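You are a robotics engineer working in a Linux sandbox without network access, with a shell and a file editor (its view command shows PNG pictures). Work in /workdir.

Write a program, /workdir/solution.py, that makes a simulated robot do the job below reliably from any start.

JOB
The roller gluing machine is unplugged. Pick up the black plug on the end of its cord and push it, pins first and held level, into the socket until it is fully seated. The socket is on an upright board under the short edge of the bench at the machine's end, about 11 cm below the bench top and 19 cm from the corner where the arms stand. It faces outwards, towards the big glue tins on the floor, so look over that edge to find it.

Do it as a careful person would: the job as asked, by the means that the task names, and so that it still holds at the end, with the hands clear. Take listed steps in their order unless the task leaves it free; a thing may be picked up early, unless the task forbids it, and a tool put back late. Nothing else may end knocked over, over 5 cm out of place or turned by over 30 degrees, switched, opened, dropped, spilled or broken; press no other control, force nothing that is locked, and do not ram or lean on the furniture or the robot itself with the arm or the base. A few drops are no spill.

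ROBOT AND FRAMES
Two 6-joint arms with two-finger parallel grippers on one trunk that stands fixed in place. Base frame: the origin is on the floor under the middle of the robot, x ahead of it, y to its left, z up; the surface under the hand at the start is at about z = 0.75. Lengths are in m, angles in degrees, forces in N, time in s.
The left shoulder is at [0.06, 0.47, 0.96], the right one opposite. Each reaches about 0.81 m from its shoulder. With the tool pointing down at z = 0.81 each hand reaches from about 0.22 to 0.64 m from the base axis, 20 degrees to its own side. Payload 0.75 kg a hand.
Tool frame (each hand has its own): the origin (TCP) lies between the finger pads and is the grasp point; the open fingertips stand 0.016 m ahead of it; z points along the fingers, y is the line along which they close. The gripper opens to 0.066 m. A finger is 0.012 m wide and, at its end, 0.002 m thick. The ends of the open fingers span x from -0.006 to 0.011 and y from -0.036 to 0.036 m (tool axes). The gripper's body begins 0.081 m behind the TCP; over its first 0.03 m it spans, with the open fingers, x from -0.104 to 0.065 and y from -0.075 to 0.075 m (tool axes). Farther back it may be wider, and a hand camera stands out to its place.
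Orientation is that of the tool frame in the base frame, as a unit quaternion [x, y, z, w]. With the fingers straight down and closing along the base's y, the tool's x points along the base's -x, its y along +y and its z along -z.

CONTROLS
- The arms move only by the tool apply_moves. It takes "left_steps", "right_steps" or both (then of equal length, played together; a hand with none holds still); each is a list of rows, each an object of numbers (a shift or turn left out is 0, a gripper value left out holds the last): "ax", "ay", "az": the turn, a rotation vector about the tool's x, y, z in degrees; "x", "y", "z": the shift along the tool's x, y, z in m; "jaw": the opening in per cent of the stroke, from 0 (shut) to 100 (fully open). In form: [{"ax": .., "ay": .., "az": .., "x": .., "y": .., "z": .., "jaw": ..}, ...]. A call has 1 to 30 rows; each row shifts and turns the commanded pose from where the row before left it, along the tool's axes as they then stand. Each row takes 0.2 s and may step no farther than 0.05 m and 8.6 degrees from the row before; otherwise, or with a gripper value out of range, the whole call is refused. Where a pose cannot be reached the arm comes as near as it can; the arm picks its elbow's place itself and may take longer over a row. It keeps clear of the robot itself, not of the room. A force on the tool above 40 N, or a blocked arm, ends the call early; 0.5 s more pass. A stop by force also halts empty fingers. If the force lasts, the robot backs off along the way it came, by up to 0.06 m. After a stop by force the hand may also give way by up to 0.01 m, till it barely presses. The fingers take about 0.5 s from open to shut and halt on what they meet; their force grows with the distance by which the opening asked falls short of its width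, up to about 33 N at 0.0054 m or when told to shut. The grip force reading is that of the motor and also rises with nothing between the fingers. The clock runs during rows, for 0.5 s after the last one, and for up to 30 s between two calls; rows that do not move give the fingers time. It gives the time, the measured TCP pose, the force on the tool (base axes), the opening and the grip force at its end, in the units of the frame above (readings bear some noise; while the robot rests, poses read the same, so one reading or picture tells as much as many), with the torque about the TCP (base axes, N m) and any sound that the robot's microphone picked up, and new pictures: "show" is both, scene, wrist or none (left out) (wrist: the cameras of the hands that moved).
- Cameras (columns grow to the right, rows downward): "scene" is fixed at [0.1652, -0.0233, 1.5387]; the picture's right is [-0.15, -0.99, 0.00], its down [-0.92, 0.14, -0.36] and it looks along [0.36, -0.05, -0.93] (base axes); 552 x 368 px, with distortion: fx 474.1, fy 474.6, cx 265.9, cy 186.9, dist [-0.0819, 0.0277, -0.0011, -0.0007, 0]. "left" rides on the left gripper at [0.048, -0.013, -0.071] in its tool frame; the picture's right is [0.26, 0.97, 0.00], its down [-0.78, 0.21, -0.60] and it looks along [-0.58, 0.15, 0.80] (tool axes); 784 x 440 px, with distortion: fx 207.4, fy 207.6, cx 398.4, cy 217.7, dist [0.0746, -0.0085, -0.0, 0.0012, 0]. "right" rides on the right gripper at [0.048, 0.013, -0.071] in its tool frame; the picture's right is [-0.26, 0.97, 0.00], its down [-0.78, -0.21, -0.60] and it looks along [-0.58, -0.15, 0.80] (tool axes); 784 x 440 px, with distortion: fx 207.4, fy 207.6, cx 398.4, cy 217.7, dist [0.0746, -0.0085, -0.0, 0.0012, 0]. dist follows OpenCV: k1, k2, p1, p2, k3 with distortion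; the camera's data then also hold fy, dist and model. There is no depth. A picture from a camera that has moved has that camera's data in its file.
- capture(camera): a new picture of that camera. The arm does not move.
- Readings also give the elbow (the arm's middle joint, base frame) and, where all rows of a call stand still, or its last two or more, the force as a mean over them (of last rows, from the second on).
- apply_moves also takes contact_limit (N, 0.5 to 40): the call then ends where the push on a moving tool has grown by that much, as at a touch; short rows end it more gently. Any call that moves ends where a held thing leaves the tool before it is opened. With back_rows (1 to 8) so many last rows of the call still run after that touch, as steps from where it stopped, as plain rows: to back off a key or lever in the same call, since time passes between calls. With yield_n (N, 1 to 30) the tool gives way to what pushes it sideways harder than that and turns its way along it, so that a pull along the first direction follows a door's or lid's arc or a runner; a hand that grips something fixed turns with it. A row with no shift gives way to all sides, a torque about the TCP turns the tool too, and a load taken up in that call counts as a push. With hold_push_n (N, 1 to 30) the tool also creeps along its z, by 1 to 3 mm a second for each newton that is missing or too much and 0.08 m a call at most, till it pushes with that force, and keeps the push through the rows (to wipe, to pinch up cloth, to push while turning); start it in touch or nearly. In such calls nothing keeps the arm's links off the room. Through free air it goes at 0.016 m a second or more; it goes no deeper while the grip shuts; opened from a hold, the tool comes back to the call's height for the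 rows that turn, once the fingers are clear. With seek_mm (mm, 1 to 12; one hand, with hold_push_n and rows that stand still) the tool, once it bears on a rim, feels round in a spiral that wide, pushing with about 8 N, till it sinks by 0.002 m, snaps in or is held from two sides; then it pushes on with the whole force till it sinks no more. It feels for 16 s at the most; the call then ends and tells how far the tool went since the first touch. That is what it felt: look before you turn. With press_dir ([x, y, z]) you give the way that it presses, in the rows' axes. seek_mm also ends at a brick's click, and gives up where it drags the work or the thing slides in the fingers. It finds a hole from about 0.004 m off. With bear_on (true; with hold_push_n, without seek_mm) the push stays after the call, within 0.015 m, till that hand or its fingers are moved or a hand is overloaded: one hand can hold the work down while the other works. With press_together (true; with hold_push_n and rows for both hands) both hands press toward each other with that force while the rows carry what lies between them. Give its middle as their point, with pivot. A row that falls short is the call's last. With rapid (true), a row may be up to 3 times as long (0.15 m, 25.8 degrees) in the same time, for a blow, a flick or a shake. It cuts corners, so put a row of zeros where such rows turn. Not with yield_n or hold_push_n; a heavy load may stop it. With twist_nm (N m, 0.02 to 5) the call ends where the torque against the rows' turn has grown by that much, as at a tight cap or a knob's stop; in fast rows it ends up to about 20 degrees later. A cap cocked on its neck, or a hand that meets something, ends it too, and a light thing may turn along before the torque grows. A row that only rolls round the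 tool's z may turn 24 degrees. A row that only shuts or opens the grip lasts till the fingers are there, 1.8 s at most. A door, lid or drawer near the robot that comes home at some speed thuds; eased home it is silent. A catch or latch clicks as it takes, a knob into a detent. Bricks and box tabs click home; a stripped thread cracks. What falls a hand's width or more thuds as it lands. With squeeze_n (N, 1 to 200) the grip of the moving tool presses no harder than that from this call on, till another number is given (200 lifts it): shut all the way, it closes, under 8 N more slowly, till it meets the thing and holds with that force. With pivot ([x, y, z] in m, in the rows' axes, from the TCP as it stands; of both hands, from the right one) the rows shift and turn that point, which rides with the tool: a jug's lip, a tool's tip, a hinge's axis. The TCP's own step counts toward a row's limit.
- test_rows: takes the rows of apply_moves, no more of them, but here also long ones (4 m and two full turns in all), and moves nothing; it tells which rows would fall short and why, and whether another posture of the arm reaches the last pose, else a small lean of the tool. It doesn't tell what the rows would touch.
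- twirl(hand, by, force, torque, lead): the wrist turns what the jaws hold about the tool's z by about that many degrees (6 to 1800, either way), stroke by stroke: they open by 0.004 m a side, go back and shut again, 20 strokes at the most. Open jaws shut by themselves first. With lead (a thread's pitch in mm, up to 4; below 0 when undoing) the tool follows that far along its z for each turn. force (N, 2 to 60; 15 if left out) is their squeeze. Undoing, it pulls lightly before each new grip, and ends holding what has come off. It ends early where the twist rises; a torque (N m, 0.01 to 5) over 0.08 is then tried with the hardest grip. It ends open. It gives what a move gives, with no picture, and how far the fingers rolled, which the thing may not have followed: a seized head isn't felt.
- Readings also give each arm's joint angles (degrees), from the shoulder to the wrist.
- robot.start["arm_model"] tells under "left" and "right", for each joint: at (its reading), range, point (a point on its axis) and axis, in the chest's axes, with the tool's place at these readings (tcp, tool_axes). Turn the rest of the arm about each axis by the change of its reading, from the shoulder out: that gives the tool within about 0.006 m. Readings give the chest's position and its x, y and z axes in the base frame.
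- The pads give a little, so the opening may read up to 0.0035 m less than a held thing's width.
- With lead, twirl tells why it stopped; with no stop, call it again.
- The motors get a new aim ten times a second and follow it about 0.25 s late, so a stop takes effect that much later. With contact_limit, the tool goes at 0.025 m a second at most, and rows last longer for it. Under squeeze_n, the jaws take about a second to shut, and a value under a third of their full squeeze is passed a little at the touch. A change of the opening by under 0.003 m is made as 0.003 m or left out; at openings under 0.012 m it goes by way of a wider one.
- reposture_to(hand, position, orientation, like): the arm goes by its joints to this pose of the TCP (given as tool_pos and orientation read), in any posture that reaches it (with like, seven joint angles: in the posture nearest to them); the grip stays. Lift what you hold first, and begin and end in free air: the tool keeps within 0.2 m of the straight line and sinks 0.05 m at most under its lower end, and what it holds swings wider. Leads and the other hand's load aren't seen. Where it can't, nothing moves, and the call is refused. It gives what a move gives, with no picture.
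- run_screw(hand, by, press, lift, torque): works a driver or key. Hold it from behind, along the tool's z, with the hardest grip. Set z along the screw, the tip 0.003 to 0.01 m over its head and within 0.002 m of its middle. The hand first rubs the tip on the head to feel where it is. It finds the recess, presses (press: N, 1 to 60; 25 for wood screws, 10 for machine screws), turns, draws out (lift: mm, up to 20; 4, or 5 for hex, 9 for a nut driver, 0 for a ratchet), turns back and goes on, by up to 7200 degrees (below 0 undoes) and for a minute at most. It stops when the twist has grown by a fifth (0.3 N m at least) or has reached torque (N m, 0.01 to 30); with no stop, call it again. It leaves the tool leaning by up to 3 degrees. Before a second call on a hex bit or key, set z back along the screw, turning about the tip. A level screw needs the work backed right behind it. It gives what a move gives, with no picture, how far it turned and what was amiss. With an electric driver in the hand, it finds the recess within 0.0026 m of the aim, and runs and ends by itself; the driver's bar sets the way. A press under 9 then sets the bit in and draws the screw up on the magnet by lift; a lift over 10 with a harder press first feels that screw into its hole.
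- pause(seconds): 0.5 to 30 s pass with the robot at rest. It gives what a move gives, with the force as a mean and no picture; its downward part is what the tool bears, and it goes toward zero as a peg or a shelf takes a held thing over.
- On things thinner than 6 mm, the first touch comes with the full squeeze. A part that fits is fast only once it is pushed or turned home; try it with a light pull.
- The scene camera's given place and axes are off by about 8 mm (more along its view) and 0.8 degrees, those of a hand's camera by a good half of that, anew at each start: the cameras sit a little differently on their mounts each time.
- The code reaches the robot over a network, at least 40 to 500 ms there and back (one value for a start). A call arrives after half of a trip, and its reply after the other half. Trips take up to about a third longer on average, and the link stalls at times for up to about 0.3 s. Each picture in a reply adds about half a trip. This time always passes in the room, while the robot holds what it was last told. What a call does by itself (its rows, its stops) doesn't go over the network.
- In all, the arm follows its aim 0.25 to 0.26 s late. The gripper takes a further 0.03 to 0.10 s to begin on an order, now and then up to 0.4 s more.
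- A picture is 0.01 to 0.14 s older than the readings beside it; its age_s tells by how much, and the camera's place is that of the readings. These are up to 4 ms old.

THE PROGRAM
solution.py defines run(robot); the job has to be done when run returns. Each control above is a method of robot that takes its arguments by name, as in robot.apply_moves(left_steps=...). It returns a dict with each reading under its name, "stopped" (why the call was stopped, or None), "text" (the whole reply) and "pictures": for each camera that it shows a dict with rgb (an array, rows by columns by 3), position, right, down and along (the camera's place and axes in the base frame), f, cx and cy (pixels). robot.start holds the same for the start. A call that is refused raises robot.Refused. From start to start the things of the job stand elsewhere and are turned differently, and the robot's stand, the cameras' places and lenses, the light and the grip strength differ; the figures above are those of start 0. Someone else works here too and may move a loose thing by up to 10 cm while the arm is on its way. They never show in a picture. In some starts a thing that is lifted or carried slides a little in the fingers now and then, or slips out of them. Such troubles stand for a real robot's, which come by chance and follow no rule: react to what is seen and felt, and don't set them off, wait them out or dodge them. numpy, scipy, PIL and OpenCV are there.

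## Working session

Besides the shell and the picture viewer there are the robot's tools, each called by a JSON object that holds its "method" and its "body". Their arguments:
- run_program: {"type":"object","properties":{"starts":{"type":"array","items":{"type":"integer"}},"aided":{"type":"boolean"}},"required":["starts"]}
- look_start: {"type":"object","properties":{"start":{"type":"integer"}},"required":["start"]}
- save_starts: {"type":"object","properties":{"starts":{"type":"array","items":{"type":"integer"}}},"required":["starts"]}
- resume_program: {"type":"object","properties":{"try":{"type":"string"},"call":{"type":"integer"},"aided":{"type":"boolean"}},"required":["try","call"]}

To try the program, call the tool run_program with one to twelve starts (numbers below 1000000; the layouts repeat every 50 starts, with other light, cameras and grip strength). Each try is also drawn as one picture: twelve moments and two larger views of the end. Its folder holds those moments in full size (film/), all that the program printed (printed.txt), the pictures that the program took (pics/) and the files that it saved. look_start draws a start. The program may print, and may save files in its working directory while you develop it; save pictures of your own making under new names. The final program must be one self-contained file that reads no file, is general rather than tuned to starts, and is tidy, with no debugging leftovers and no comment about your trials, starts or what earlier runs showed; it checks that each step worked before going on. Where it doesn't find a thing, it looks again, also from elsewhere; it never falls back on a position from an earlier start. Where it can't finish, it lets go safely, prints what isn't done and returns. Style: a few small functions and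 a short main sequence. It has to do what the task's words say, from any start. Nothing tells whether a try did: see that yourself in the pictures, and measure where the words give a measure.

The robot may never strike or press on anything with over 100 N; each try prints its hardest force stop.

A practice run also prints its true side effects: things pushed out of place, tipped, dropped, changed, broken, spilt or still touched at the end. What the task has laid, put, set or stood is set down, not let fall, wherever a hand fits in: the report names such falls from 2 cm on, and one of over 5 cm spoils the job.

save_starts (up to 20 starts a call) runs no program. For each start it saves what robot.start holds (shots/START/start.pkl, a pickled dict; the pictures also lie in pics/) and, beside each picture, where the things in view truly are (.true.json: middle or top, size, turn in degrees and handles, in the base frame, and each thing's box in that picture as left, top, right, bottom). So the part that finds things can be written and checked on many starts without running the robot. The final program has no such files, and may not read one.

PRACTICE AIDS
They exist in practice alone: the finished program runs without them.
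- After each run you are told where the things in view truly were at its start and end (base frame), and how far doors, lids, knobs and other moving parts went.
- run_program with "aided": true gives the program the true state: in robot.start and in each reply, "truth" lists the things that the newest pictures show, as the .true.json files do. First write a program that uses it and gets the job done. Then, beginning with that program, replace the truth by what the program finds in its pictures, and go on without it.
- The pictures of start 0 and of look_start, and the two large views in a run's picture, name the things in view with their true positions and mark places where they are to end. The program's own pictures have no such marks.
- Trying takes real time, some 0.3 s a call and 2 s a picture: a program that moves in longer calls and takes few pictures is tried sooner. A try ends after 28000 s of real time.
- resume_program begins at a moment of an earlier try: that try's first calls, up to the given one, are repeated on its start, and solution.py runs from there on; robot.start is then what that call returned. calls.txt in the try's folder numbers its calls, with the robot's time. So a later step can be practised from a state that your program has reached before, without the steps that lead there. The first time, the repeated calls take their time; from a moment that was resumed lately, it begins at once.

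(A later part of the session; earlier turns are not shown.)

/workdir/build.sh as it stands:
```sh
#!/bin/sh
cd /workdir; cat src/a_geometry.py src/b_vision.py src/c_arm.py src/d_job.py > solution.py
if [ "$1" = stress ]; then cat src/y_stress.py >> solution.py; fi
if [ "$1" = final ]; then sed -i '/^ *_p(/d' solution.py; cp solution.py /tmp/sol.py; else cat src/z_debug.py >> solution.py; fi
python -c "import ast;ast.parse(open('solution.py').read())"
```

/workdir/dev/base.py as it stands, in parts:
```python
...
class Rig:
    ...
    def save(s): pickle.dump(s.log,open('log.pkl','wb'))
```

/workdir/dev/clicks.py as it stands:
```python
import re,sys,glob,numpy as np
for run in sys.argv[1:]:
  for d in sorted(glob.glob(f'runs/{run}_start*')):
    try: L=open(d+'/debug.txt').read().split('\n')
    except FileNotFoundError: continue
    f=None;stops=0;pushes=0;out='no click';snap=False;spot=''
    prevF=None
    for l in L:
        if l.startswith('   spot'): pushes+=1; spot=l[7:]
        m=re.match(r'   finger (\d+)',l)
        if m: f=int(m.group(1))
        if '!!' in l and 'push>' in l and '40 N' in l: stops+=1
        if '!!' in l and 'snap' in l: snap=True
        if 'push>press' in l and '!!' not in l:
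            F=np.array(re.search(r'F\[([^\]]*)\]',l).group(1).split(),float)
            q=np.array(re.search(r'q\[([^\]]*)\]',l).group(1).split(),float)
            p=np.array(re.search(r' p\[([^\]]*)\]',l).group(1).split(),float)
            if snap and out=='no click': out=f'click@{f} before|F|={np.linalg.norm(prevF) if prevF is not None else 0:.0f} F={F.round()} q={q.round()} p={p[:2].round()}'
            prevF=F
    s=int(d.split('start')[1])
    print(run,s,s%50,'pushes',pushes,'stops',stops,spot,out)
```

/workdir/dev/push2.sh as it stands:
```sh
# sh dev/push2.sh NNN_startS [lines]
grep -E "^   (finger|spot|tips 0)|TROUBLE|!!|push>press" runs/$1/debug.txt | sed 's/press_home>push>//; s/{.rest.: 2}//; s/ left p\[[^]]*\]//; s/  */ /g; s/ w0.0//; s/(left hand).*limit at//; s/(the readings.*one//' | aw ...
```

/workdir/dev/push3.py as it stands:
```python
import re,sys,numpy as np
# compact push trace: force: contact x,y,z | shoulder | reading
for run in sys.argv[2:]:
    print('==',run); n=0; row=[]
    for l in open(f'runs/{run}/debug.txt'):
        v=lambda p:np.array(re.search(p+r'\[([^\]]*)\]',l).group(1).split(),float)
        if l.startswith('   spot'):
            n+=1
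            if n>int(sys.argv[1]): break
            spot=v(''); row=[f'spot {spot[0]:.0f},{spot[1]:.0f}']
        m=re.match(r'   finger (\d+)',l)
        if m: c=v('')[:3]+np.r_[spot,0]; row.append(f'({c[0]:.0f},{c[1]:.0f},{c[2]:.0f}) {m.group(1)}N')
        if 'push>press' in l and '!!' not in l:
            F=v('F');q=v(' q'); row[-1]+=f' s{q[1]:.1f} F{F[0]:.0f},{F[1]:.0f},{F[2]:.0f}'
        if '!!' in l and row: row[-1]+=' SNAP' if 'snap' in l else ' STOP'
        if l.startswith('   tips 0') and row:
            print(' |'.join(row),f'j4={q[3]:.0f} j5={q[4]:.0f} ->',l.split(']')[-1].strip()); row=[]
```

View /tmp/z.png

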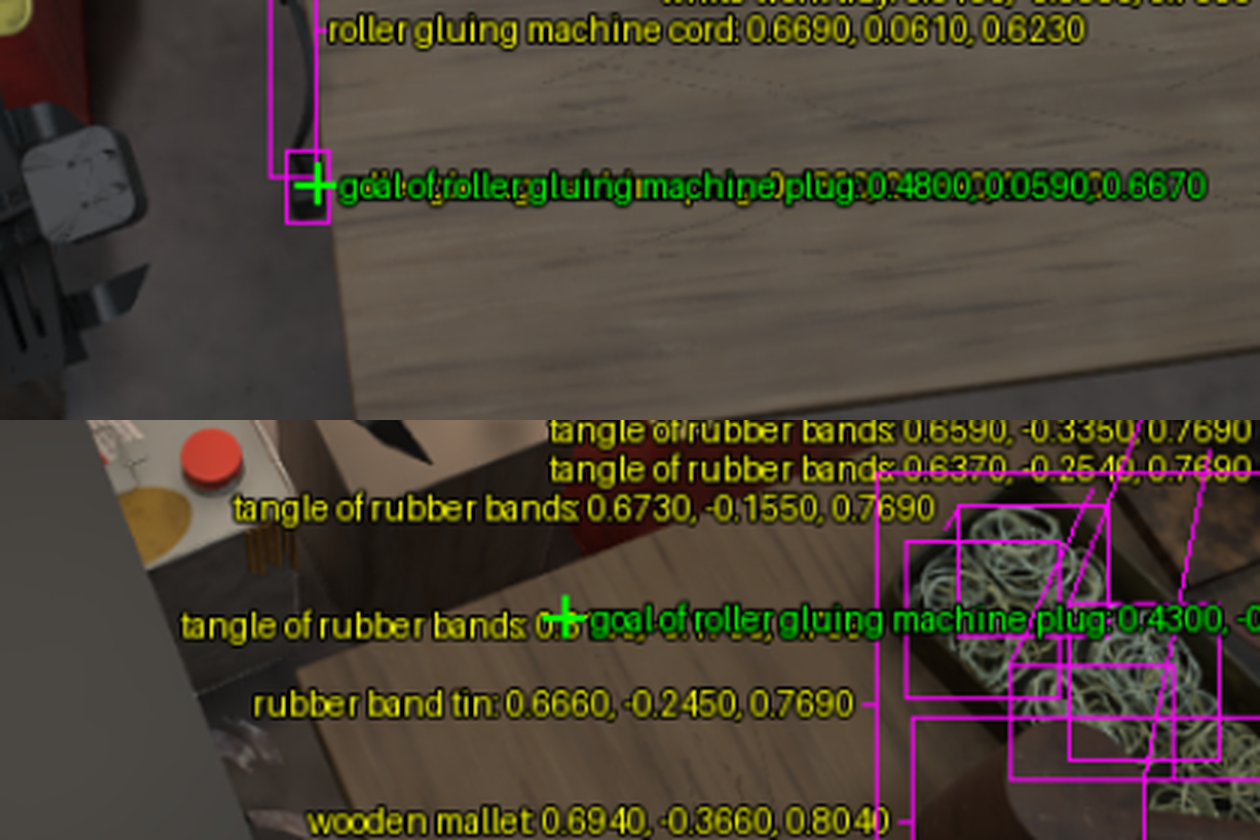

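```bash
cd /workdir && ./build.sh final && awk 'length>120' solution.py; grep -n '_p(\|truth\|open(\|pickle\|start [0-9]\|DEBUG\|TODO' solution.py; wc -l solution.py; python -m pyflakes solution.py 2>&1 | head; python - <<'E'
import ast,collections,re
s=open('/workdir/solution.py').read(); t=ast.parse(s)
used=collections.Counter(n.id for n in ast.walk(t) if isinstance(n,ast.Name) and isinstance(n.ctx,ast.Load))
attrs=collections.Counter(n.attr for n in ast.walk(t) if isinstance(n,ast.Attribute) and isinstance(n.ctx,ast.Load))
for n in ast.walk(t):
    if isinstance(n,(ast.FunctionDef,ast.ClassDef)) and not used[n.name] and not attrs[n.name]: print('unused def',n.name)
    if isinstance(n,ast.Name) and isinstance(n.ctx,ast.Store) and not used[n.id] and n.id!='_': print('unused name',n.id,n.lineno)
    if isinstance(n,ast.Attribute) and isinstance(n.ctx,ast.Store) and not attrs[n.attr]: print('unused attr',n.attr,n.lineno)
    if isinstance(n,ast.FunctionDef):
        loads={m.id for m in ast.walk(n) if isinstance(m,ast.Name) and isinstance(m.ctx,ast.Load)}
        for a in n.args.args:
            if a.arg not in loads: print('unused arg',n.name,a.arg)
        for m in ast.walk(n):
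            if isinstance(m,ast.Name) and isinstance(m.ctx,ast.Store) and m.id not in loads and m.id!='_': print('unused local',n.name,m.id)
E
grep -n '#' solution.py | cut -c1-170
```

```text
974 solution.py
python3.13: No module named pyflakes
17:# ---------------------------------------------------------------- poses (4 x 4 matrices)
64:# ---------------------------------------------------------------- shapes (convex parts, as points)
96:# A shape lists its parts with a weight for their outlines: above 0 for a dark part, below 0 for a bright one,
97:# None for a part that only hides others.
98:# The plug's origin is the middle of its body, its pins point along -z and its cord along -y.
99:# The socket's origin is the middle of its face, and its z points out of the face.
111:LYING = BENCH + 0.025        # the height of the plug's middle on the bench
114:# ---------------------------------------------------------------- seeing
116:GLARE = 0.35        # pixels by which the bright side of an edge spreads over the dark one
295:# ---------------------------------------------------------------- moving
297:STIFFNESS = np.array([2.8, 3.2, 4.0, 1.5, 2.0, 1.0])    # N m for each degree that a joint is off its aim
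298:SAG = np.array([0.1, 0.9, -0.15, 0, 0.25, 0])           # degrees by which a joint rests beyond its aim
299:FRICTION = np.array([0.25, 1.35, 0.35, 0, 0.4, 0])      # degrees of aim that pass before a bending joint follows
490:# ---------------------------------------------------------------- finding the socket and the plug
492:FACING = turn(x=-90)           # the socket faces +y; a plug turned like this has its cord up
493:HAND_OVER = turn(z=195)        # the plug upright, its cord towards the left hand
494:ON_BOTH_PINS = [turn(x=tilt) for tilt in (-45, 0, 25, 45)]                     # how the plug may rest on the bench
497:TAKING, PLUGGING = (44, 50, 74, 75, 44, 110), (38, 33, 95, 46, 20, -61)        # postures of the left arm
500:SURVEY = turn(z=45) @ turn(y=160) @ shift(0.03, 0, -0.13)                      # the right tool, looking at the origin
571:# ---------------------------------------------------------------- picking the plug up and handing it over
781:# ---------------------------------------------------------------- plugging in
783:ENTRIES = np.array([(-0.2, 0), (-0.2, -0.6), (0.5, 0), (-0.9, 0), (-0.2, 0.8)]) * MM        # aims at the holes
784:CLOSE_FIT = (2, 2, 1.5, 1.5, 1, 1)        # pixels within which edges count, round by round, when the guess is good
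946:    wound = 150        # within half a turn of this heading, the plug turns without putting a loop in its cord
```

{"method": "run_program", "body": {"starts": [612,613,614,615,616,617,618,619,620,621,622,623]}}

```text
start 612: the program ran to its end; ended at 123 s after 81 calls; force stops 0; side effects: none; picture: runs/071_start612/film.png
truly, at the start (base frame, m): roller gluing machine plug middle [0.452, -0.167, 0.771], turned 116.0 degrees; socket middle [0.43, -0.002, 0.64], turned -180.0 degrees; wooden mallet middle [0.694, -0.316, 0.804], turned 151.0 degrees; white work tray middle [0.565, -0.385, 0.765], turned 90.0 degrees; glue pot lid middle [0.72, -0.409, 0.834], turned 90.0 degrees; tangle of rubber bands middle [0.659, -0.285, 0.769], turned 105.0 degrees; tangle of rubber bands middle [0.637, -0.204, 0.769], turned 105.0 degrees; batch card middle [0.552, -0.57, 0.759], turned 99.0 degrees; yellow glue pot middle [0.72, -0.409, 0.793], turned 90.0 degrees; glued block of batch cards middle [0.548, -0.575, 0.755], turned 92.0 degrees; yellow pull ring middle [0.671, -0.459, 0.752], turned 98.0 degrees; rubber band tin middle [0.666, -0.195, 0.769], turned 105.0 degrees; tangle of rubber bands middle [0.717, -0.269, 0.769], turned 105.0 degrees; tangle of rubber bands middle [0.615, -0.12, 0.769], turned 105.0 degrees; tangle of rubber bands middle [0.695, -0.187, 0.769], turned 105.0 degrees; tally sheet middle [0.687, -0.557, 0.764], its own corners [[0.772, -0.627, 0.763], [0.781, -0.5, 0.764], [0.602, -0.487, 0.764], [0.593, -0.615, 0.763]], 100% lying open
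truly, at the end (base frame, m): roller gluing machine plug middle [0.43, 0.012, 0.64], turned 0.0 degrees; socket middle [0.43, -0.002, 0.64], turned -180.0 degrees; tangle of rubber bands middle [0.615, -0.12, 0.769], turned 105.0 degrees; roller gluing machine cord middle [0.656, 0.009, 0.579]; white work tray middle [0.565, -0.385, 0.765], turned 90.0 degrees; batch card middle [0.552, -0.57, 0.759], turned 99.0 degrees; glued block of batch cards middle [0.548, -0.575, 0.755], turned 92.0 degrees; tangle of rubber bands middle [0.673, -0.105, 0.769], turned 105.0 degrees; wooden mallet middle [0.694, -0.316, 0.804], turned 151.0 degrees; rubber stamp middle [0.545, -0.7, 0.79], turned 90.0 degrees; tangle of rubber bands middle [0.637, -0.204, 0.769], turned 105.0 degrees; rubber band tin middle [0.666, -0.195, 0.769], turned 105.0 degrees; yellow pull ring middle [0.671, -0.459, 0.752], turned 98.0 degrees; glue pot lid middle [0.72, -0.409, 0.834], turned 90.0 degrees; tangle of rubber bands middle [0.695, -0.187, 0.769], turned 105.0 degrees; tangle of rubber bands middle [0.659, -0.285, 0.769], turned 105.0 degrees
The plug is seated in the socket.

start 613: the program ran to its end; ended at 130 s after 74 calls; force stops 0; side effects: none; picture: runs/071_start613/film.png
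truly, at the start (base frame, m): roller gluing machine plug middle [0.396, -0.082, 0.771], turned -163.0 degrees; socket middle [0.48, 0.048, 0.64], turned -180.0 degrees; wooden mallet middle [0.744, -0.266, 0.804], turned 151.0 degrees; tangle of rubber bands middle [0.665, -0.07, 0.769], turned 105.0 degrees; white work tray middle [0.615, -0.335, 0.765], turned 90.0 degrees
truly, at the end (base frame, m): roller gluing machine plug middle [0.48, 0.062, 0.64], turned 0.0 degrees; socket middle [0.48, 0.048, 0.64], turned -180.0 degrees; roller gluing machine cord middle [0.674, 0.044, 0.596]; tangle of rubber bands middle [0.665, -0.07, 0.769], turned 105.0 degrees; tangle of rubber bands middle [0.723, -0.055, 0.769], turned 105.0 degrees; batch card middle [0.602, -0.52, 0.759], turned 99.0 degrees; glued block of batch cards middle [0.598, -0.525, 0.755], turned 92.0 degrees; white work tray middle [0.615, -0.335, 0.765], turned 90.0 degrees; rubber stamp middle [0.595, -0.65, 0.79], turned 90.0 degrees; tangle of rubber bands middle [0.687, -0.154, 0.769], turned 105.0 degrees; rubber band tin middle [0.716, -0.145, 0.769], turned 105.0 degrees; tangle of rubber bands middle [0.745, -0.137, 0.769], turned 105.0 degrees; wooden mallet middle [0.744, -0.266, 0.804], turned 151.0 degrees
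The plug is seated in the socket.

start 614: the program ran to its end; ended at 139 s after 79 calls; force stops 0; side effects: none; picture: runs/071_start614/film.png
truly, at the start (base frame, m): roller gluing machine plug middle [0.483, -0.047, 0.771], turned 91.0 degrees; socket middle [0.48, -0.002, 0.64], turned -180.0 degrees; wooden mallet middle [0.744, -0.316, 0.804], turned 151.0 degrees; white work tray middle [0.615, -0.385, 0.765], turned 90.0 degrees; tangle of rubber bands middle [0.687, -0.204, 0.769], turned 105.0 degrees; tangle of rubber bands middle [0.665, -0.12, 0.769], turned 105.0 degrees; tangle of rubber bands middle [0.709, -0.285, 0.769], turned 105.0 degrees; rubber band tin middle [0.716, -0.195, 0.769], turned 105.0 degrees; tangle of rubber bands middle [0.745, -0.187, 0.769], turned 105.0 degrees; tangle of rubber bands middle [0.723, -0.105, 0.769], turned 105.0 degrees; tangle of rubber bands middle [0.767, -0.269, 0.769], turned 105.0 degrees; glue pot lid middle [0.77, -0.409, 0.834], turned 90.0 degrees; yellow glue pot middle [0.77, -0.409, 0.793], turned 90.0 degrees; batch card middle [0.602, -0.57, 0.759], turned 99.0 degrees; yellow pull ring middle [0.721, -0.459, 0.752], turned 98.0 degrees; glued block of batch cards middle [0.598, -0.575, 0.755], turned 92.0 degrees
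truly, at the end (base frame, m): roller gluing machine plug middle [0.48, 0.012, 0.64], turned 0.0 degrees; socket middle [0.48, -0.002, 0.64], turned -180.0 degrees; tangle of rubber bands middle [0.665, -0.12, 0.769], turned 105.0 degrees; roller gluing machine cord middle [0.705, -0.018, 0.575]; tangle of rubber bands middle [0.723, -0.105, 0.769], turned 105.0 degrees; white work tray middle [0.615, -0.385, 0.765], turned 90.0 degrees; batch card middle [0.602, -0.57, 0.759], turned 99.0 degrees; glued block of batch cards middle [0.598, -0.575, 0.755], turned 92.0 degrees; wooden mallet middle [0.744, -0.316, 0.804], turned 151.0 degrees; tangle of rubber bands middle [0.687, -0.204, 0.769], turned 105.0 degrees; rubber band tin middle [0.716, -0.195, 0.769], turned 105.0 degrees; rubber stamp middle [0.595, -0.7, 0.79], turned 90.0 degrees; tangle of rubber bands middle [0.745, -0.187, 0.769], turned 105.0 degrees
The plug is seated in the socket.

start 615: the program ran to its end; ended at 131 s after 78 calls; force stops 0; side effects: none; picture: runs/071_start615/film.png
truly, at the start (base frame, m): roller gluing machine plug middle [0.377, -0.032, 0.769], turned 8.0 degrees; socket middle [0.48, -0.002, 0.64], turned -180.0 degrees; wooden mallet middle [0.744, -0.316, 0.804], turned 151.0 degrees; tangle of rubber bands middle [0.665, -0.12, 0.769], turned 105.0 degrees
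truly, at the end (base frame, m): roller gluing machine plug middle [0.48, 0.012, 0.64], turned 1.0 degrees; socket middle [0.48, -0.002, 0.64], turned -180.0 degrees; tangle of rubber bands middle [0.665, -0.12, 0.769], turned 105.0 degrees; roller gluing machine cord middle [0.693, -0.022, 0.568]; tangle of rubber bands middle [0.723, -0.105, 0.769], turned 105.0 degrees; white work tray middle [0.615, -0.385, 0.765], turned 90.0 degrees; batch card middle [0.602, -0.57, 0.759], turned 99.0 degrees; glued block of batch cards middle [0.598, -0.575, 0.755], turned 92.0 degrees; wooden mallet middle [0.744, -0.316, 0.804], turned 151.0 degrees; tangle of rubber bands middle [0.687, -0.204, 0.769], turned 105.0 degrees; rubber band tin middle [0.716, -0.195, 0.769], turned 105.0 degrees; rubber stamp middle [0.595, -0.7, 0.79], turned 90.0 degrees; tangle of rubber bands middle [0.745, -0.187, 0.769], turned 105.0 degrees
The plug is seated in the socket.

start 616: the program ran to its end; ended at 139 s after 85 calls; force stops 0; side effects: none; picture: runs/071_start616/film.png
truly, at the start (base frame, m): roller gluing machine plug middle [0.519, -0.174, 0.771], turned 170.0 degrees; socket middle [0.53, -0.002, 0.64], turned -180.0 degrees; wooden mallet middle [0.794, -0.316, 0.804], turned 151.0 degrees
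truly, at the end (base frame, m): roller gluing machine plug middle [0.53, 0.012, 0.64], turned 1.0 degrees; socket middle [0.53, -0.002, 0.64], turned -180.0 degrees; tangle of rubber bands middle [0.715, -0.12, 0.769], turned 105.0 degrees; roller gluing machine cord middle [0.749, -0.001, 0.575]; tangle of rubber bands middle [0.773, -0.105, 0.769], turned 105.0 degrees; tangle of rubber bands middle [0.737, -0.204, 0.769], turned 105.0 degrees; white work tray middle [0.665, -0.385, 0.765], turned 90.0 degrees; rubber band tin middle [0.766, -0.195, 0.769], turned 105.0 degrees; batch card middle [0.652, -0.57, 0.759], turned 99.0 degrees; glued block of batch cards middle [0.648, -0.575, 0.755], turned 92.0 degrees; tangle of rubber bands middle [0.795, -0.187, 0.769], turned 105.0 degrees; wooden mallet middle [0.794, -0.316, 0.804], turned 151.0 degrees
The plug is seated in the socket.

start 617: the program ran to its end; ended at 145 s after 79 calls; force stops 0; side effects: none; picture: runs/071_start617/film.png
truly, at the start (base frame, m): roller gluing machine plug middle [0.393, -0.076, 0.771], turned -167.0 degrees; socket middle [0.43, -0.002, 0.64], turned -180.0 degrees; tangle of rubber bands middle [0.615, -0.12, 0.769], turned 105.0 degrees; roller gluing machine cord middle [0.568, 0.01, 0.612]; tangle of rubber bands middle [0.673, -0.105, 0.769], turned 105.0 degrees; wooden mallet middle [0.694, -0.316, 0.804], turned 151.0 degrees
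truly, at the end (base frame, m): roller gluing machine plug middle [0.43, 0.012, 0.64], turned -1.0 degrees; socket middle [0.43, -0.002, 0.64], turned -180.0 degrees; roller gluing machine cord middle [0.634, -0.011, 0.57]; tangle of rubber bands middle [0.615, -0.12, 0.769], turned 105.0 degrees; white work tray middle [0.565, -0.385, 0.765], turned 90.0 degrees; batch card middle [0.552, -0.57, 0.759], turned 99.0 degrees; glued block of batch cards middle [0.548, -0.575, 0.755], turned 92.0 degrees; tangle of rubber bands middle [0.673, -0.105, 0.769], turned 105.0 degrees; wooden mallet middle [0.694, -0.316, 0.804], turned 151.0 degrees; rubber stamp middle [0.545, -0.7, 0.79], turned 90.0 degrees; tangle of rubber bands middle [0.637, -0.204, 0.769], turned 105.0 degrees; rubber band tin middle [0.666, -0.195, 0.769], turned 105.0 degrees; yellow pull ring middle [0.671, -0.459, 0.752], turned 98.0 degrees; glue pot lid middle [0.72, -0.409, 0.834], turned 90.0 degrees; tangle of rubber bands middle [0.695, -0.187, 0.769], turned 105.0 degrees; tangle of rubber bands middle [0.659, -0.285, 0.769], turned 105.0 degrees
The plug is seated in the socket.

start 618: the program ran to its end; ended at 181 s after 107 calls; force stops 1, the hardest at 40 N; side effects: none; picture: runs/071_start618/film.png
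truly, at the start (base frame, m): roller gluing machine plug middle [0.445, 0.02, 0.771], turned 49.0 degrees; socket middle [0.48, 0.048, 0.64], turned -180.0 degrees; wooden mallet middle [0.745, -0.266, 0.804], turned 151.0 degrees; tangle of rubber bands middle [0.665, -0.07, 0.769], turned 105.0 degrees
truly, at the end (base frame, m): roller gluing machine plug middle [0.48, 0.062, 0.64], turned -1.0 degrees; socket middle [0.48, 0.048, 0.64], turned -180.0 degrees; tangle of rubber bands middle [0.665, -0.07, 0.769], turned 105.0 degrees; roller gluing machine cord middle [0.704, 0.03, 0.573]; tangle of rubber bands middle [0.723, -0.055, 0.769], turned 105.0 degrees; batch card middle [0.602, -0.52, 0.759], turned 99.0 degrees; glued block of batch cards middle [0.598, -0.525, 0.755], turned 92.0 degrees; white work tray middle [0.615, -0.335, 0.765], turned 90.0 degrees; rubber stamp middle [0.595, -0.65, 0.79], turned 90.0 degrees; tangle of rubber bands middle [0.687, -0.153, 0.769], turned 105.0 degrees; rubber band tin middle [0.716, -0.144, 0.769], turned 105.0 degrees; tangle of rubber bands middle [0.745, -0.137, 0.769], turned 105.0 degrees; wooden mallet middle [0.745, -0.266, 0.804], turned 151.0 degrees
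The plug is seated in the socket.

start 619: the program ran to its end; ended at 144 s after 75 calls; force stops 0; side effects: none; picture: runs/071_start619/film.png
truly, at the start (base frame, m): roller gluing machine plug middle [0.42, -0.109, 0.771], turned -99.0 degrees; socket middle [0.48, -0.002, 0.64], turned -180.0 degrees; wooden mallet middle [0.745, -0.316, 0.804], turned 151.0 degrees; white work tray middle [0.615, -0.385, 0.765], turned 90.0 degrees; tangle of rubber bands middle [0.665, -0.12, 0.769], turned 105.0 degrees; tangle of rubber bands middle [0.687, -0.203, 0.769], turned 105.0 degrees
truly, at the end (base frame, m): roller gluing machine plug middle [0.48, 0.012, 0.64], turned -1.0 degrees; socket middle [0.48, -0.002, 0.64], turned -180.0 degrees; roller gluing machine cord middle [0.604, 0.023, 0.687]; tangle of rubber bands middle [0.665, -0.12, 0.769], turned 105.0 degrees; tangle of rubber bands middle [0.723, -0.105, 0.769], turned 105.0 degrees; white work tray middle [0.615, -0.385, 0.765], turned 90.0 degrees; batch card middle [0.602, -0.57, 0.759], turned 99.0 degrees; glued block of batch cards middle [0.598, -0.575, 0.755], turned 92.0 degrees; wooden mallet middle [0.745, -0.316, 0.804], turned 151.0 degrees; rubber band tin middle [0.716, -0.194, 0.769], turned 105.0 degrees; rubber stamp middle [0.595, -0.7, 0.79], turned 90.0 degrees
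The plug is seated in the socket.

start 620: the program ran to its end; ended at 303 s after 202 calls; force stops 8, the hardest at 40 N; side effects: none; picture: runs/071_start620/film.png
truly, at the start (base frame, m): roller gluing machine plug middle [0.31, -0.077, 0.769], turned -84.0 degrees; socket middle [0.43, -0.002, 0.64], turned -180.0 degrees; wooden mallet middle [0.694, -0.316, 0.804], turned 151.0 degrees; white work tray middle [0.565, -0.385, 0.765], turned 90.0 degrees; tangle of rubber bands middle [0.659, -0.285, 0.769], turned 105.0 degrees; tangle of rubber bands middle [0.637, -0.204, 0.769], turned 105.0 degrees; glue pot lid middle [0.72, -0.409, 0.834], turned 90.0 degrees; tangle of rubber bands middle [0.615, -0.12, 0.769], turned 105.0 degrees; rubber band tin middle [0.666, -0.195, 0.769], turned 105.0 degrees; tangle of rubber bands middle [0.717, -0.269, 0.769], turned 105.0 degrees; tangle of rubber bands middle [0.695, -0.187, 0.769], turned 105.0 degrees; yellow glue pot middle [0.72, -0.409, 0.793], turned 90.0 degrees; yellow pull ring middle [0.671, -0.459, 0.752], turned 98.0 degrees; roller gluing machine cord middle [0.501, -0.002, 0.67]; tangle of rubber bands middle [0.673, -0.105, 0.769], turned 105.0 degrees; batch card middle [0.552, -0.57, 0.759], turned 99.0 degrees
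truly, at the end (base frame, m): roller gluing machine plug middle [0.43, 0.017, 0.64], turned 1.0 degrees; socket middle [0.43, -0.002, 0.64], turned -180.0 degrees; white work tray middle [0.565, -0.385, 0.765], turned 90.0 degrees; batch card middle [0.552, -0.57, 0.759], turned 99.0 degrees; glued block of batch cards middle [0.548, -0.575, 0.755], turned 92.0 degrees; wooden mallet middle [0.694, -0.316, 0.804], turned 151.0 degrees; rubber stamp middle [0.545, -0.7, 0.79], turned 90.0 degrees; yellow pull ring middle [0.671, -0.459, 0.752], turned 98.0 degrees; glue pot lid middle [0.72, -0.409, 0.834], turned 90.0 degrees; tangle of rubber bands middle [0.659, -0.285, 0.769], turned 105.0 degrees; tally sheet middle [0.687, -0.557, 0.764], its own corners [[0.772, -0.627, 0.763], [0.781, -0.5, 0.764], [0.602, -0.487, 0.764], [0.593, -0.615, 0.763]], 100% lying open; yellow glue pot middle [0.72, -0.409, 0.793], turned 90.0 degrees
The plug is not seated: the plug is in the socket but did not click home.

start 621: the program ran to its end; ended at 123 s after 78 calls; force stops 0; side effects: none; picture: runs/071_start621/film.png
truly, at the start (base frame, m): roller gluing machine plug middle [0.469, -0.149, 0.771], turned 87.0 degrees; socket middle [0.48, -0.052, 0.64], turned -180.0 degrees; wooden mallet middle [0.744, -0.366, 0.804], turned 151.0 degrees; white work tray middle [0.615, -0.435, 0.765], turned 90.0 degrees; tangle of rubber bands middle [0.709, -0.335, 0.769], turned 105.0 degrees; tangle of rubber bands middle [0.687, -0.254, 0.769], turned 105.0 degrees; tangle of rubber bands middle [0.665, -0.17, 0.769], turned 105.0 degrees; glue pot lid middle [0.77, -0.459, 0.834], turned 90.0 degrees; rubber band tin middle [0.716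, -0.245, 0.769], turned 105.0 degrees; tangle of rubber bands middle [0.745, -0.237, 0.769], turned 105.0 degrees; tangle of rubber bands middle [0.767, -0.319, 0.769], turned 105.0 degrees; batch card middle [0.602, -0.62, 0.759], turned 99.0 degrees; yellow glue pot middle [0.77, -0.459, 0.793], turned 90.0 degrees; yellow pull ring middle [0.721, -0.509, 0.752], turned 98.0 degrees; glued block of batch cards middle [0.598, -0.625, 0.755], turned 92.0 degrees; tangle of rubber bands middle [0.723, -0.155, 0.769], turned 105.0 degrees
truly, at the end (base frame, m): roller gluing machine plug middle [0.48, -0.038, 0.64], turned 1.0 degrees; socket middle [0.48, -0.052, 0.64], turned -180.0 degrees; tangle of rubber bands middle [0.665, -0.17, 0.769], turned 105.0 degrees; roller gluing machine cord middle [0.706, -0.061, 0.575]; tangle of rubber bands middle [0.723, -0.155, 0.769], turned 105.0 degrees; white work tray middle [0.615, -0.435, 0.765], turned 90.0 degrees; wooden mallet middle [0.744, -0.366, 0.804], turned 151.0 degrees; batch card middle [0.602, -0.62, 0.759], turned 99.0 degrees; glued block of batch cards middle [0.598, -0.625, 0.755], turned 92.0 degrees; tangle of rubber bands middle [0.687, -0.254, 0.769], turned 105.0 degrees; rubber band tin middle [0.716, -0.245, 0.769], turned 105.0 degrees; tangle of rubber bands middle [0.745, -0.237, 0.769], turned 105.0 degrees
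The plug is seated in the socket.

start 622: the program ran to its end; ended at 153 s after 77 calls; force stops 0; side effects: none; picture: runs/071_start622/film.png
truly, at the start (base frame, m): roller gluing machine plug middle [0.427, -0.121, 0.769], turned 57.0 degrees; socket middle [0.48, -0.002, 0.64], turned -180.0 degrees; wooden mallet middle [0.744, -0.316, 0.804], turned 151.0 degrees
truly, at the end (base frame, m): roller gluing machine plug middle [0.48, 0.012, 0.64], turned 1.0 degrees; socket middle [0.48, -0.002, 0.64], turned -180.0 degrees; tangle of rubber bands middle [0.665, -0.12, 0.769], turned 105.0 degrees; roller gluing machine cord middle [0.702, -0.003, 0.57]; tangle of rubber bands middle [0.723, -0.105, 0.769], turned 105.0 degrees; white work tray middle [0.615, -0.385, 0.765], turned 90.0 degrees; batch card middle [0.602, -0.57, 0.759], turned 99.0 degrees; glued block of batch cards middle [0.598, -0.575, 0.755], turned 92.0 degrees; wooden mallet middle [0.744, -0.316, 0.804], turned 151.0 degrees; tangle of rubber bands middle [0.687, -0.204, 0.769], turned 105.0 degrees; rubber band tin middle [0.716, -0.195, 0.769], turned 105.0 degrees; rubber stamp middle [0.595, -0.7, 0.79], turned 90.0 degrees; tangle of rubber bands middle [0.745, -0.187, 0.769], turned 105.0 degrees
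The plug is seated in the socket.

start 623: the program ran to its end; ended at 135 s after 74 calls; force stops 0; side effects: none; picture: runs/071_start623/film.png
truly, at the start (base frame, m): roller gluing machine plug middle [0.505, -0.136, 0.769], turned 46.0 degrees; socket middle [0.48, -0.002, 0.64], turned -180.0 degrees; wooden mallet middle [0.745, -0.316, 0.804], turned 151.0 degrees; white work tray middle [0.615, -0.385, 0.765], turned 90.0 degrees
truly, at the end (base frame, m): roller gluing machine plug middle [0.48, 0.012, 0.64], turned 1.0 degrees; socket middle [0.48, -0.002, 0.64], turned -180.0 degrees; tangle of rubber bands middle [0.665, -0.12, 0.769], turned 105.0 degrees; roller gluing machine cord middle [0.712, 0.007, 0.578]; tangle of rubber bands middle [0.723, -0.105, 0.769], turned 105.0 degrees; white work tray middle [0.615, -0.385, 0.765], turned 90.0 degrees; batch card middle [0.602, -0.57, 0.759], turned 99.0 degrees; glued block of batch cards middle [0.598, -0.575, 0.755], turned 92.0 degrees; wooden mallet middle [0.745, -0.316, 0.804], turned 151.0 degrees; rubber band tin middle [0.716, -0.194, 0.769], turned 105.0 degrees
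The plug is seated in the socket.
```

```bash
cd /workdir && cp solution.py solution_final_071.py.bak && ./build.sh && ls runs/071_start620 && sed -n '62,100p' runs/071_start620/calls.txt | cut -c1-200
```

```text
calls.txt
film
film.png
pics
printed.txt
solution.py
62 108.9 s apply_moves
63 110.5 s apply_moves
64 111.4 s apply_moves
65 113.0 s apply_moves
66 113.8 s apply_moves
67 115.2 s apply_moves
68 116.7 s apply_moves
69 118.4 s apply_moves
70 119.8 s apply_moves
71 120.8 s apply_moves
72 122.1 s apply_moves
73 123.0 s apply_moves
74 125.0 s apply_moves
75 126.4 s apply_moves
76 127.7 s apply_moves
77 129.1 s apply_moves
78 130.5 s apply_moves
79 131.8 s apply_moves
80 133.2 s apply_moves
81 134.2 s apply_moves
82 135.3 s apply_moves
83 136.8 s apply_moves
84 138.6 s apply_moves
85 139.5 s apply_moves
86 141.3 s apply_moves
87 142.2 s apply_moves
88 144.2 s apply_moves
89 145.6 s apply_moves
90 146.7 s apply_moves
91 147.8 s apply_moves
92 149.2 s apply_moves
93 150.6 s apply_moves
94 151.9 s apply_moves
95 153.2 s apply_moves
96 154.5 s apply_moves
97 155.9 s apply_moves
98 157.0 s apply_moves
99 158.6 s apply_moves
100 160.3 s apply_moves
```

{"method": "run_program", "body": {"starts": [620,618], "aided": true}}

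```text
start 620: the program ran to its end; ended at 148 s after 96 calls; force stops 0; side effects: none; picture: runs/072_start620/film.png
truly, at the start (base frame, m): roller gluing machine plug middle [0.31, -0.077, 0.769], turned -84.0 degrees; socket middle [0.43, -0.002, 0.64], turned -180.0 degrees; wooden mallet middle [0.694, -0.316, 0.804], turned 151.0 degrees; white work tray middle [0.565, -0.385, 0.765], turned 90.0 degrees; tangle of rubber bands middle [0.659, -0.285, 0.769], turned 105.0 degrees; tangle of rubber bands middle [0.637, -0.204, 0.769], turned 105.0 degrees; glue pot lid middle [0.72, -0.409, 0.834], turned 90.0 degrees; tangle of rubber bands middle [0.615, -0.12, 0.769], turned 105.0 degrees; rubber band tin middle [0.666, -0.195, 0.769], turned 105.0 degrees; tangle of rubber bands middle [0.717, -0.269, 0.769], turned 105.0 degrees; tangle of rubber bands middle [0.695, -0.187, 0.769], turned 105.0 degrees; yellow glue pot middle [0.72, -0.409, 0.793], turned 90.0 degrees; yellow pull ring middle [0.671, -0.459, 0.752], turned 98.0 degrees; roller gluing machine cord middle [0.501, -0.002, 0.67]; tangle of rubber bands middle [0.673, -0.105, 0.769], turned 105.0 degrees; batch card middle [0.552, -0.57, 0.759], turned 99.0 degrees
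truly, at the end (base frame, m): roller gluing machine plug middle [0.43, 0.012, 0.64], turned -1.0 degrees; socket middle [0.43, -0.002, 0.64], turned -180.0 degrees; roller gluing machine cord middle [0.555, 0.012, 0.634]; tangle of rubber bands middle [0.615, -0.12, 0.769], turned 105.0 degrees; white work tray middle [0.565, -0.385, 0.765], turned 90.0 degrees; batch card middle [0.552, -0.57, 0.759], turned 99.0 degrees; glued block of batch cards middle [0.548, -0.575, 0.755], turned 92.0 degrees; tangle of rubber bands middle [0.673, -0.105, 0.769], turned 105.0 degrees; wooden mallet middle [0.694, -0.316, 0.804], turned 151.0 degrees; rubber stamp middle [0.545, -0.7, 0.79], turned 90.0 degrees; tangle of rubber bands middle [0.637, -0.204, 0.769], turned 105.0 degrees; yellow pull ring middle [0.671, -0.459, 0.752], turned 98.0 degrees; rubber band tin middle [0.666, -0.195, 0.769], turned 105.0 degrees; glue pot lid middle [0.72, -0.409, 0.834], turned 90.0 degrees; tangle of rubber bands middle [0.659, -0.285, 0.769], turned 105.0 degrees; tangle of rubber bands middle [0.695, -0.187, 0.769], turned 105.0 degrees
The plug is seated in the socket.

start 618: the program ran to its end; ended at 169 s after 100 calls; force stops 1, the hardest at 40 N; side effects: none; picture: runs/072_start618/film.png
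truly, at the start (base frame, m): roller gluing machine plug middle [0.445, 0.02, 0.771], turned 49.0 degrees; socket middle [0.48, 0.048, 0.64], turned -180.0 degrees; wooden mallet middle [0.745, -0.266, 0.804], turned 151.0 degrees; tangle of rubber bands middle [0.665, -0.07, 0.769], turned 105.0 degrees
truly, at the end (base frame, m): roller gluing machine plug middle [0.48, 0.062, 0.64], turned -1.0 degrees; socket middle [0.48, 0.048, 0.64], turned -180.0 degrees; tangle of rubber bands middle [0.665, -0.07, 0.769], turned 105.0 degrees; roller gluing machine cord middle [0.704, 0.03, 0.575]; tangle of rubber bands middle [0.723, -0.055, 0.769], turned 105.0 degrees; batch card middle [0.602, -0.52, 0.759], turned 99.0 degrees; glued block of batch cards middle [0.598, -0.525, 0.755], turned 92.0 degrees; white work tray middle [0.615, -0.335, 0.765], turned 90.0 degrees; rubber stamp middle [0.595, -0.65, 0.79], turned 90.0 degrees; tangle of rubber bands middle [0.687, -0.153, 0.769], turned 105.0 degrees; rubber band tin middle [0.716, -0.144, 0.769], turned 105.0 degrees; tangle of rubber bands middle [0.745, -0.137, 0.769], turned 105.0 degrees; wooden mallet middle [0.745, -0.266, 0.804], turned 151.0 degrees
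The plug is seated in the socket.
```

```bash
cd /workdir && python dev/clicks.py 072; python dev/push3.py 3 072_start620 072_start618; ls runs/071_start620/pics | grep png | tr '\n' ' '; ls dev; sh dev/push2.sh 072_start620 40 | cut -c1-200
```

```text
072 618 18 pushes 1 stops 0  [-0. -0.] click@20 before|F|=29 F=[-9. 28.  9.] q=[ 35.  58.  92. -60. -18.  23.] p=[489. 103.]
072 620 20 pushes 1 stops 0  [ 0. -0.] click@20 before|F|=32 F=[-4. 31. 13.] q=[  47.   58.   92.  132.   12. -166.] p=[417.  45.]
== 072_start620
spot 0,-0 |(-0,1,36) 6N s58.2 F-2,9,6 |(0,1,35) 12N s58.2 F-4,18,10 |(0,-2,30) 17N s58.3 F-5,29,14 |(2,-3,29) 20N SNAP s58.4 F-4,31,13 j4=132 j5=12 -> T-19/90
== 072_start618
spot -0,-0 |(0,1,36) 6N s57.7 F-6,7,5 |(-2,1,33) 12N s57.7 F-7,16,8 |(-3,-0,31) 17N s57.7 F-9,25,10 |(0,-3,28) 20N SNAP s57.7 F-9,28,9 j4=-60 j5=-18 -> T-19/90
000_left.png 000_right.png 000_scene.png 004_left.png 005_scene.png 007_right.png 011_right.png 014_right.png 029_left.png 031_left.png 034_left.png 041_left.png 047_left.png 054_left.png 058_left.png 061_left.png 063_left.png 066_left.png 068_left.png 070_left.png 073_left.png 075_left.png 078_left.png 080_left.png 082_left.png 089_left.png 091_left.png 105_left.png 108_left.png 124_left.png 126_left.png 142_left.png 144_left.png 161_left.png 163_left.png 178_left.png 180_left.png 194_left.png 197_left.png 211_left.png 213_left.png 225_left.png arm.py
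base.py
boots.py
brief.sh
calib2.py
cands
cands.py
carry.py
cases
cases.py
clear.py
clicks.py
col.py
cords.py
cordtest.py
crop.py
depth.py
direct.py
e10.py
e11.py
e12.py
e13.py
e2.py
e3.py
e4.py
e5.py
e6.py
e7.py
e8.py
e9.py
ed.py
edge.py
edge2.py
edge3.py
elbowdist.py
entries.py
far.py
finder.py
fp.py
geom.py
grips.py
grips2.py
hand.py
hsearch.py
ins.sh
insp2.py
kin.py
ladders.py
lags.py
landed.py
lastpics.py
meet.py
meet2.py
mont.py
mounts.pkl
offer.py
pic.py
picks.sh
pressq.py
push.sh
push2.sh
push3.py
reach.py
reach2.py
reach3.py
release.py
rules.pkl
rules.py
rules2.py
runs_stat.py
shapefit.py
show.py
sides.py
socktrack.py
spots.py
stiff.py
stress.sh
survey.py
survey2.py
sweep.py
sweep2.py
sweep3.py
takes.py
tipshow.py
tools.py
torq.py
track.py
widths.py
yaws.py
zoom.py
 tips 0.67 [ 1. 2.2 -12. -0. -2.1 0.5] T-9/92
 tips 0.62 [ 1.6 1.9 -11.8 -0.4 -2.5 0.5] T-9/92
 spot [ 0. -0.]
 finger 6 [-0.2 1.1 35.5 0.6 0.8 2. ]  c88 press q[ 46.4 58.2 93.8 132.5 11.8 -167.3] lag[ 0.8 0.2 -0.3 -0.8 0.8 0.7] F[-1.5 9.3 5.8] 
 finger 12 [ 0.4 0.7 35.1 0.5 0.8 1.7]  c89 press q[ 46.8 58.2 93.4 132.6 11.8 -167.3] lag[ 1.2 -0.2 -0.3 0.4 1.5 -0.5] F[-4.1 18.4 9.9] 
 finger 17 [ 0. -1.7 30.4 0.2 1.1 1.4]  c90 press q[ 46.8 58.3 93. 133.2 11.9 -167.7] lag[ 2.4 -0.2 -1.1 -0.1 1.4 0.1] F[-5.1 28.6 13.8] 
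 !! 91 press>drive None snap []
 finger 20 [ 2.5 -3.2 28.8 -0.2 0.8 1.2]  c91 press q[ 46.8 58.4 92.1 131.6 11.6 -166.2] lag[ 2.9 -0.4 -0.7 2.1 2. -1.8] F[-4.4 31. 13. ] 
 tips 0.68 [ 0.1 -0.1 -18.7 -0.6 0.9 1.1] T-19/90
```

View /workdir/runs/071_start620/film.png

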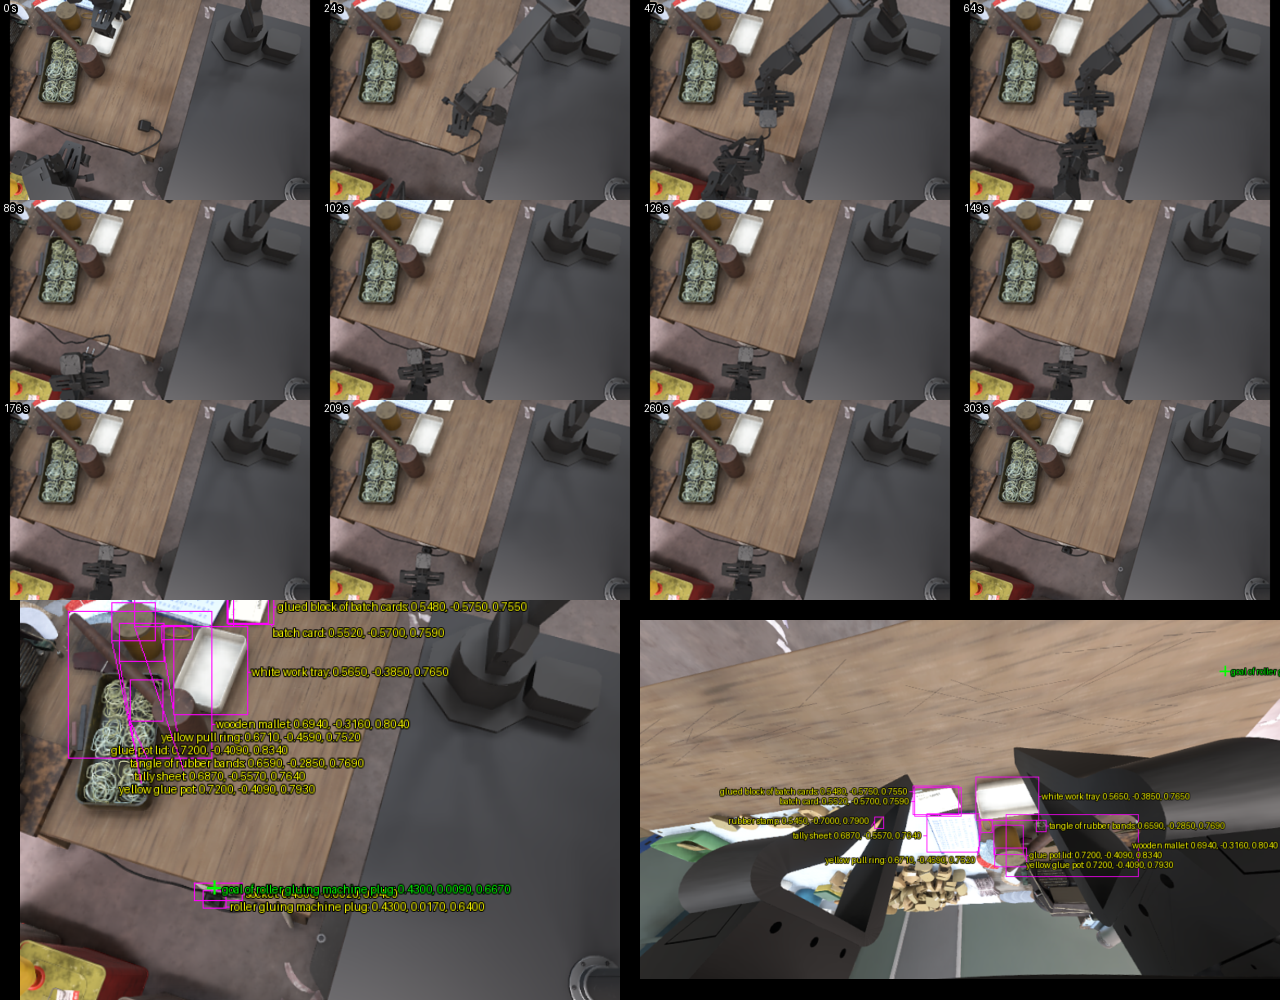

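```bash
cd /workdir && python - <<'E'
from PIL import Image, ImageDraw
import numpy as np
ns=['034','047','054','058','063','070','082','089','108','144','211','225']
o=Image.new('RGB',(3*600,4*400))
for i,n in enumerate(ns):
    im=Image.open(f'runs/071_start620/pics/{n}_left.png').convert('RGB')
    im=im.crop((230,90,560,310)) if i>2 else im.crop((130,40,670,400))
    a=(np.asarray(im.resize((600,400),Image.LANCZOS))/255.)**0.6*255
    im=Image.fromarray(a.astype('uint8')); ImageDraw.Draw(im).text((4,4),n,fill='yellow'); o.paste(im,(600*(i%3),400*(i//3)))
o.save('/tmp/z.png')
E
```

```text
(no output)
```

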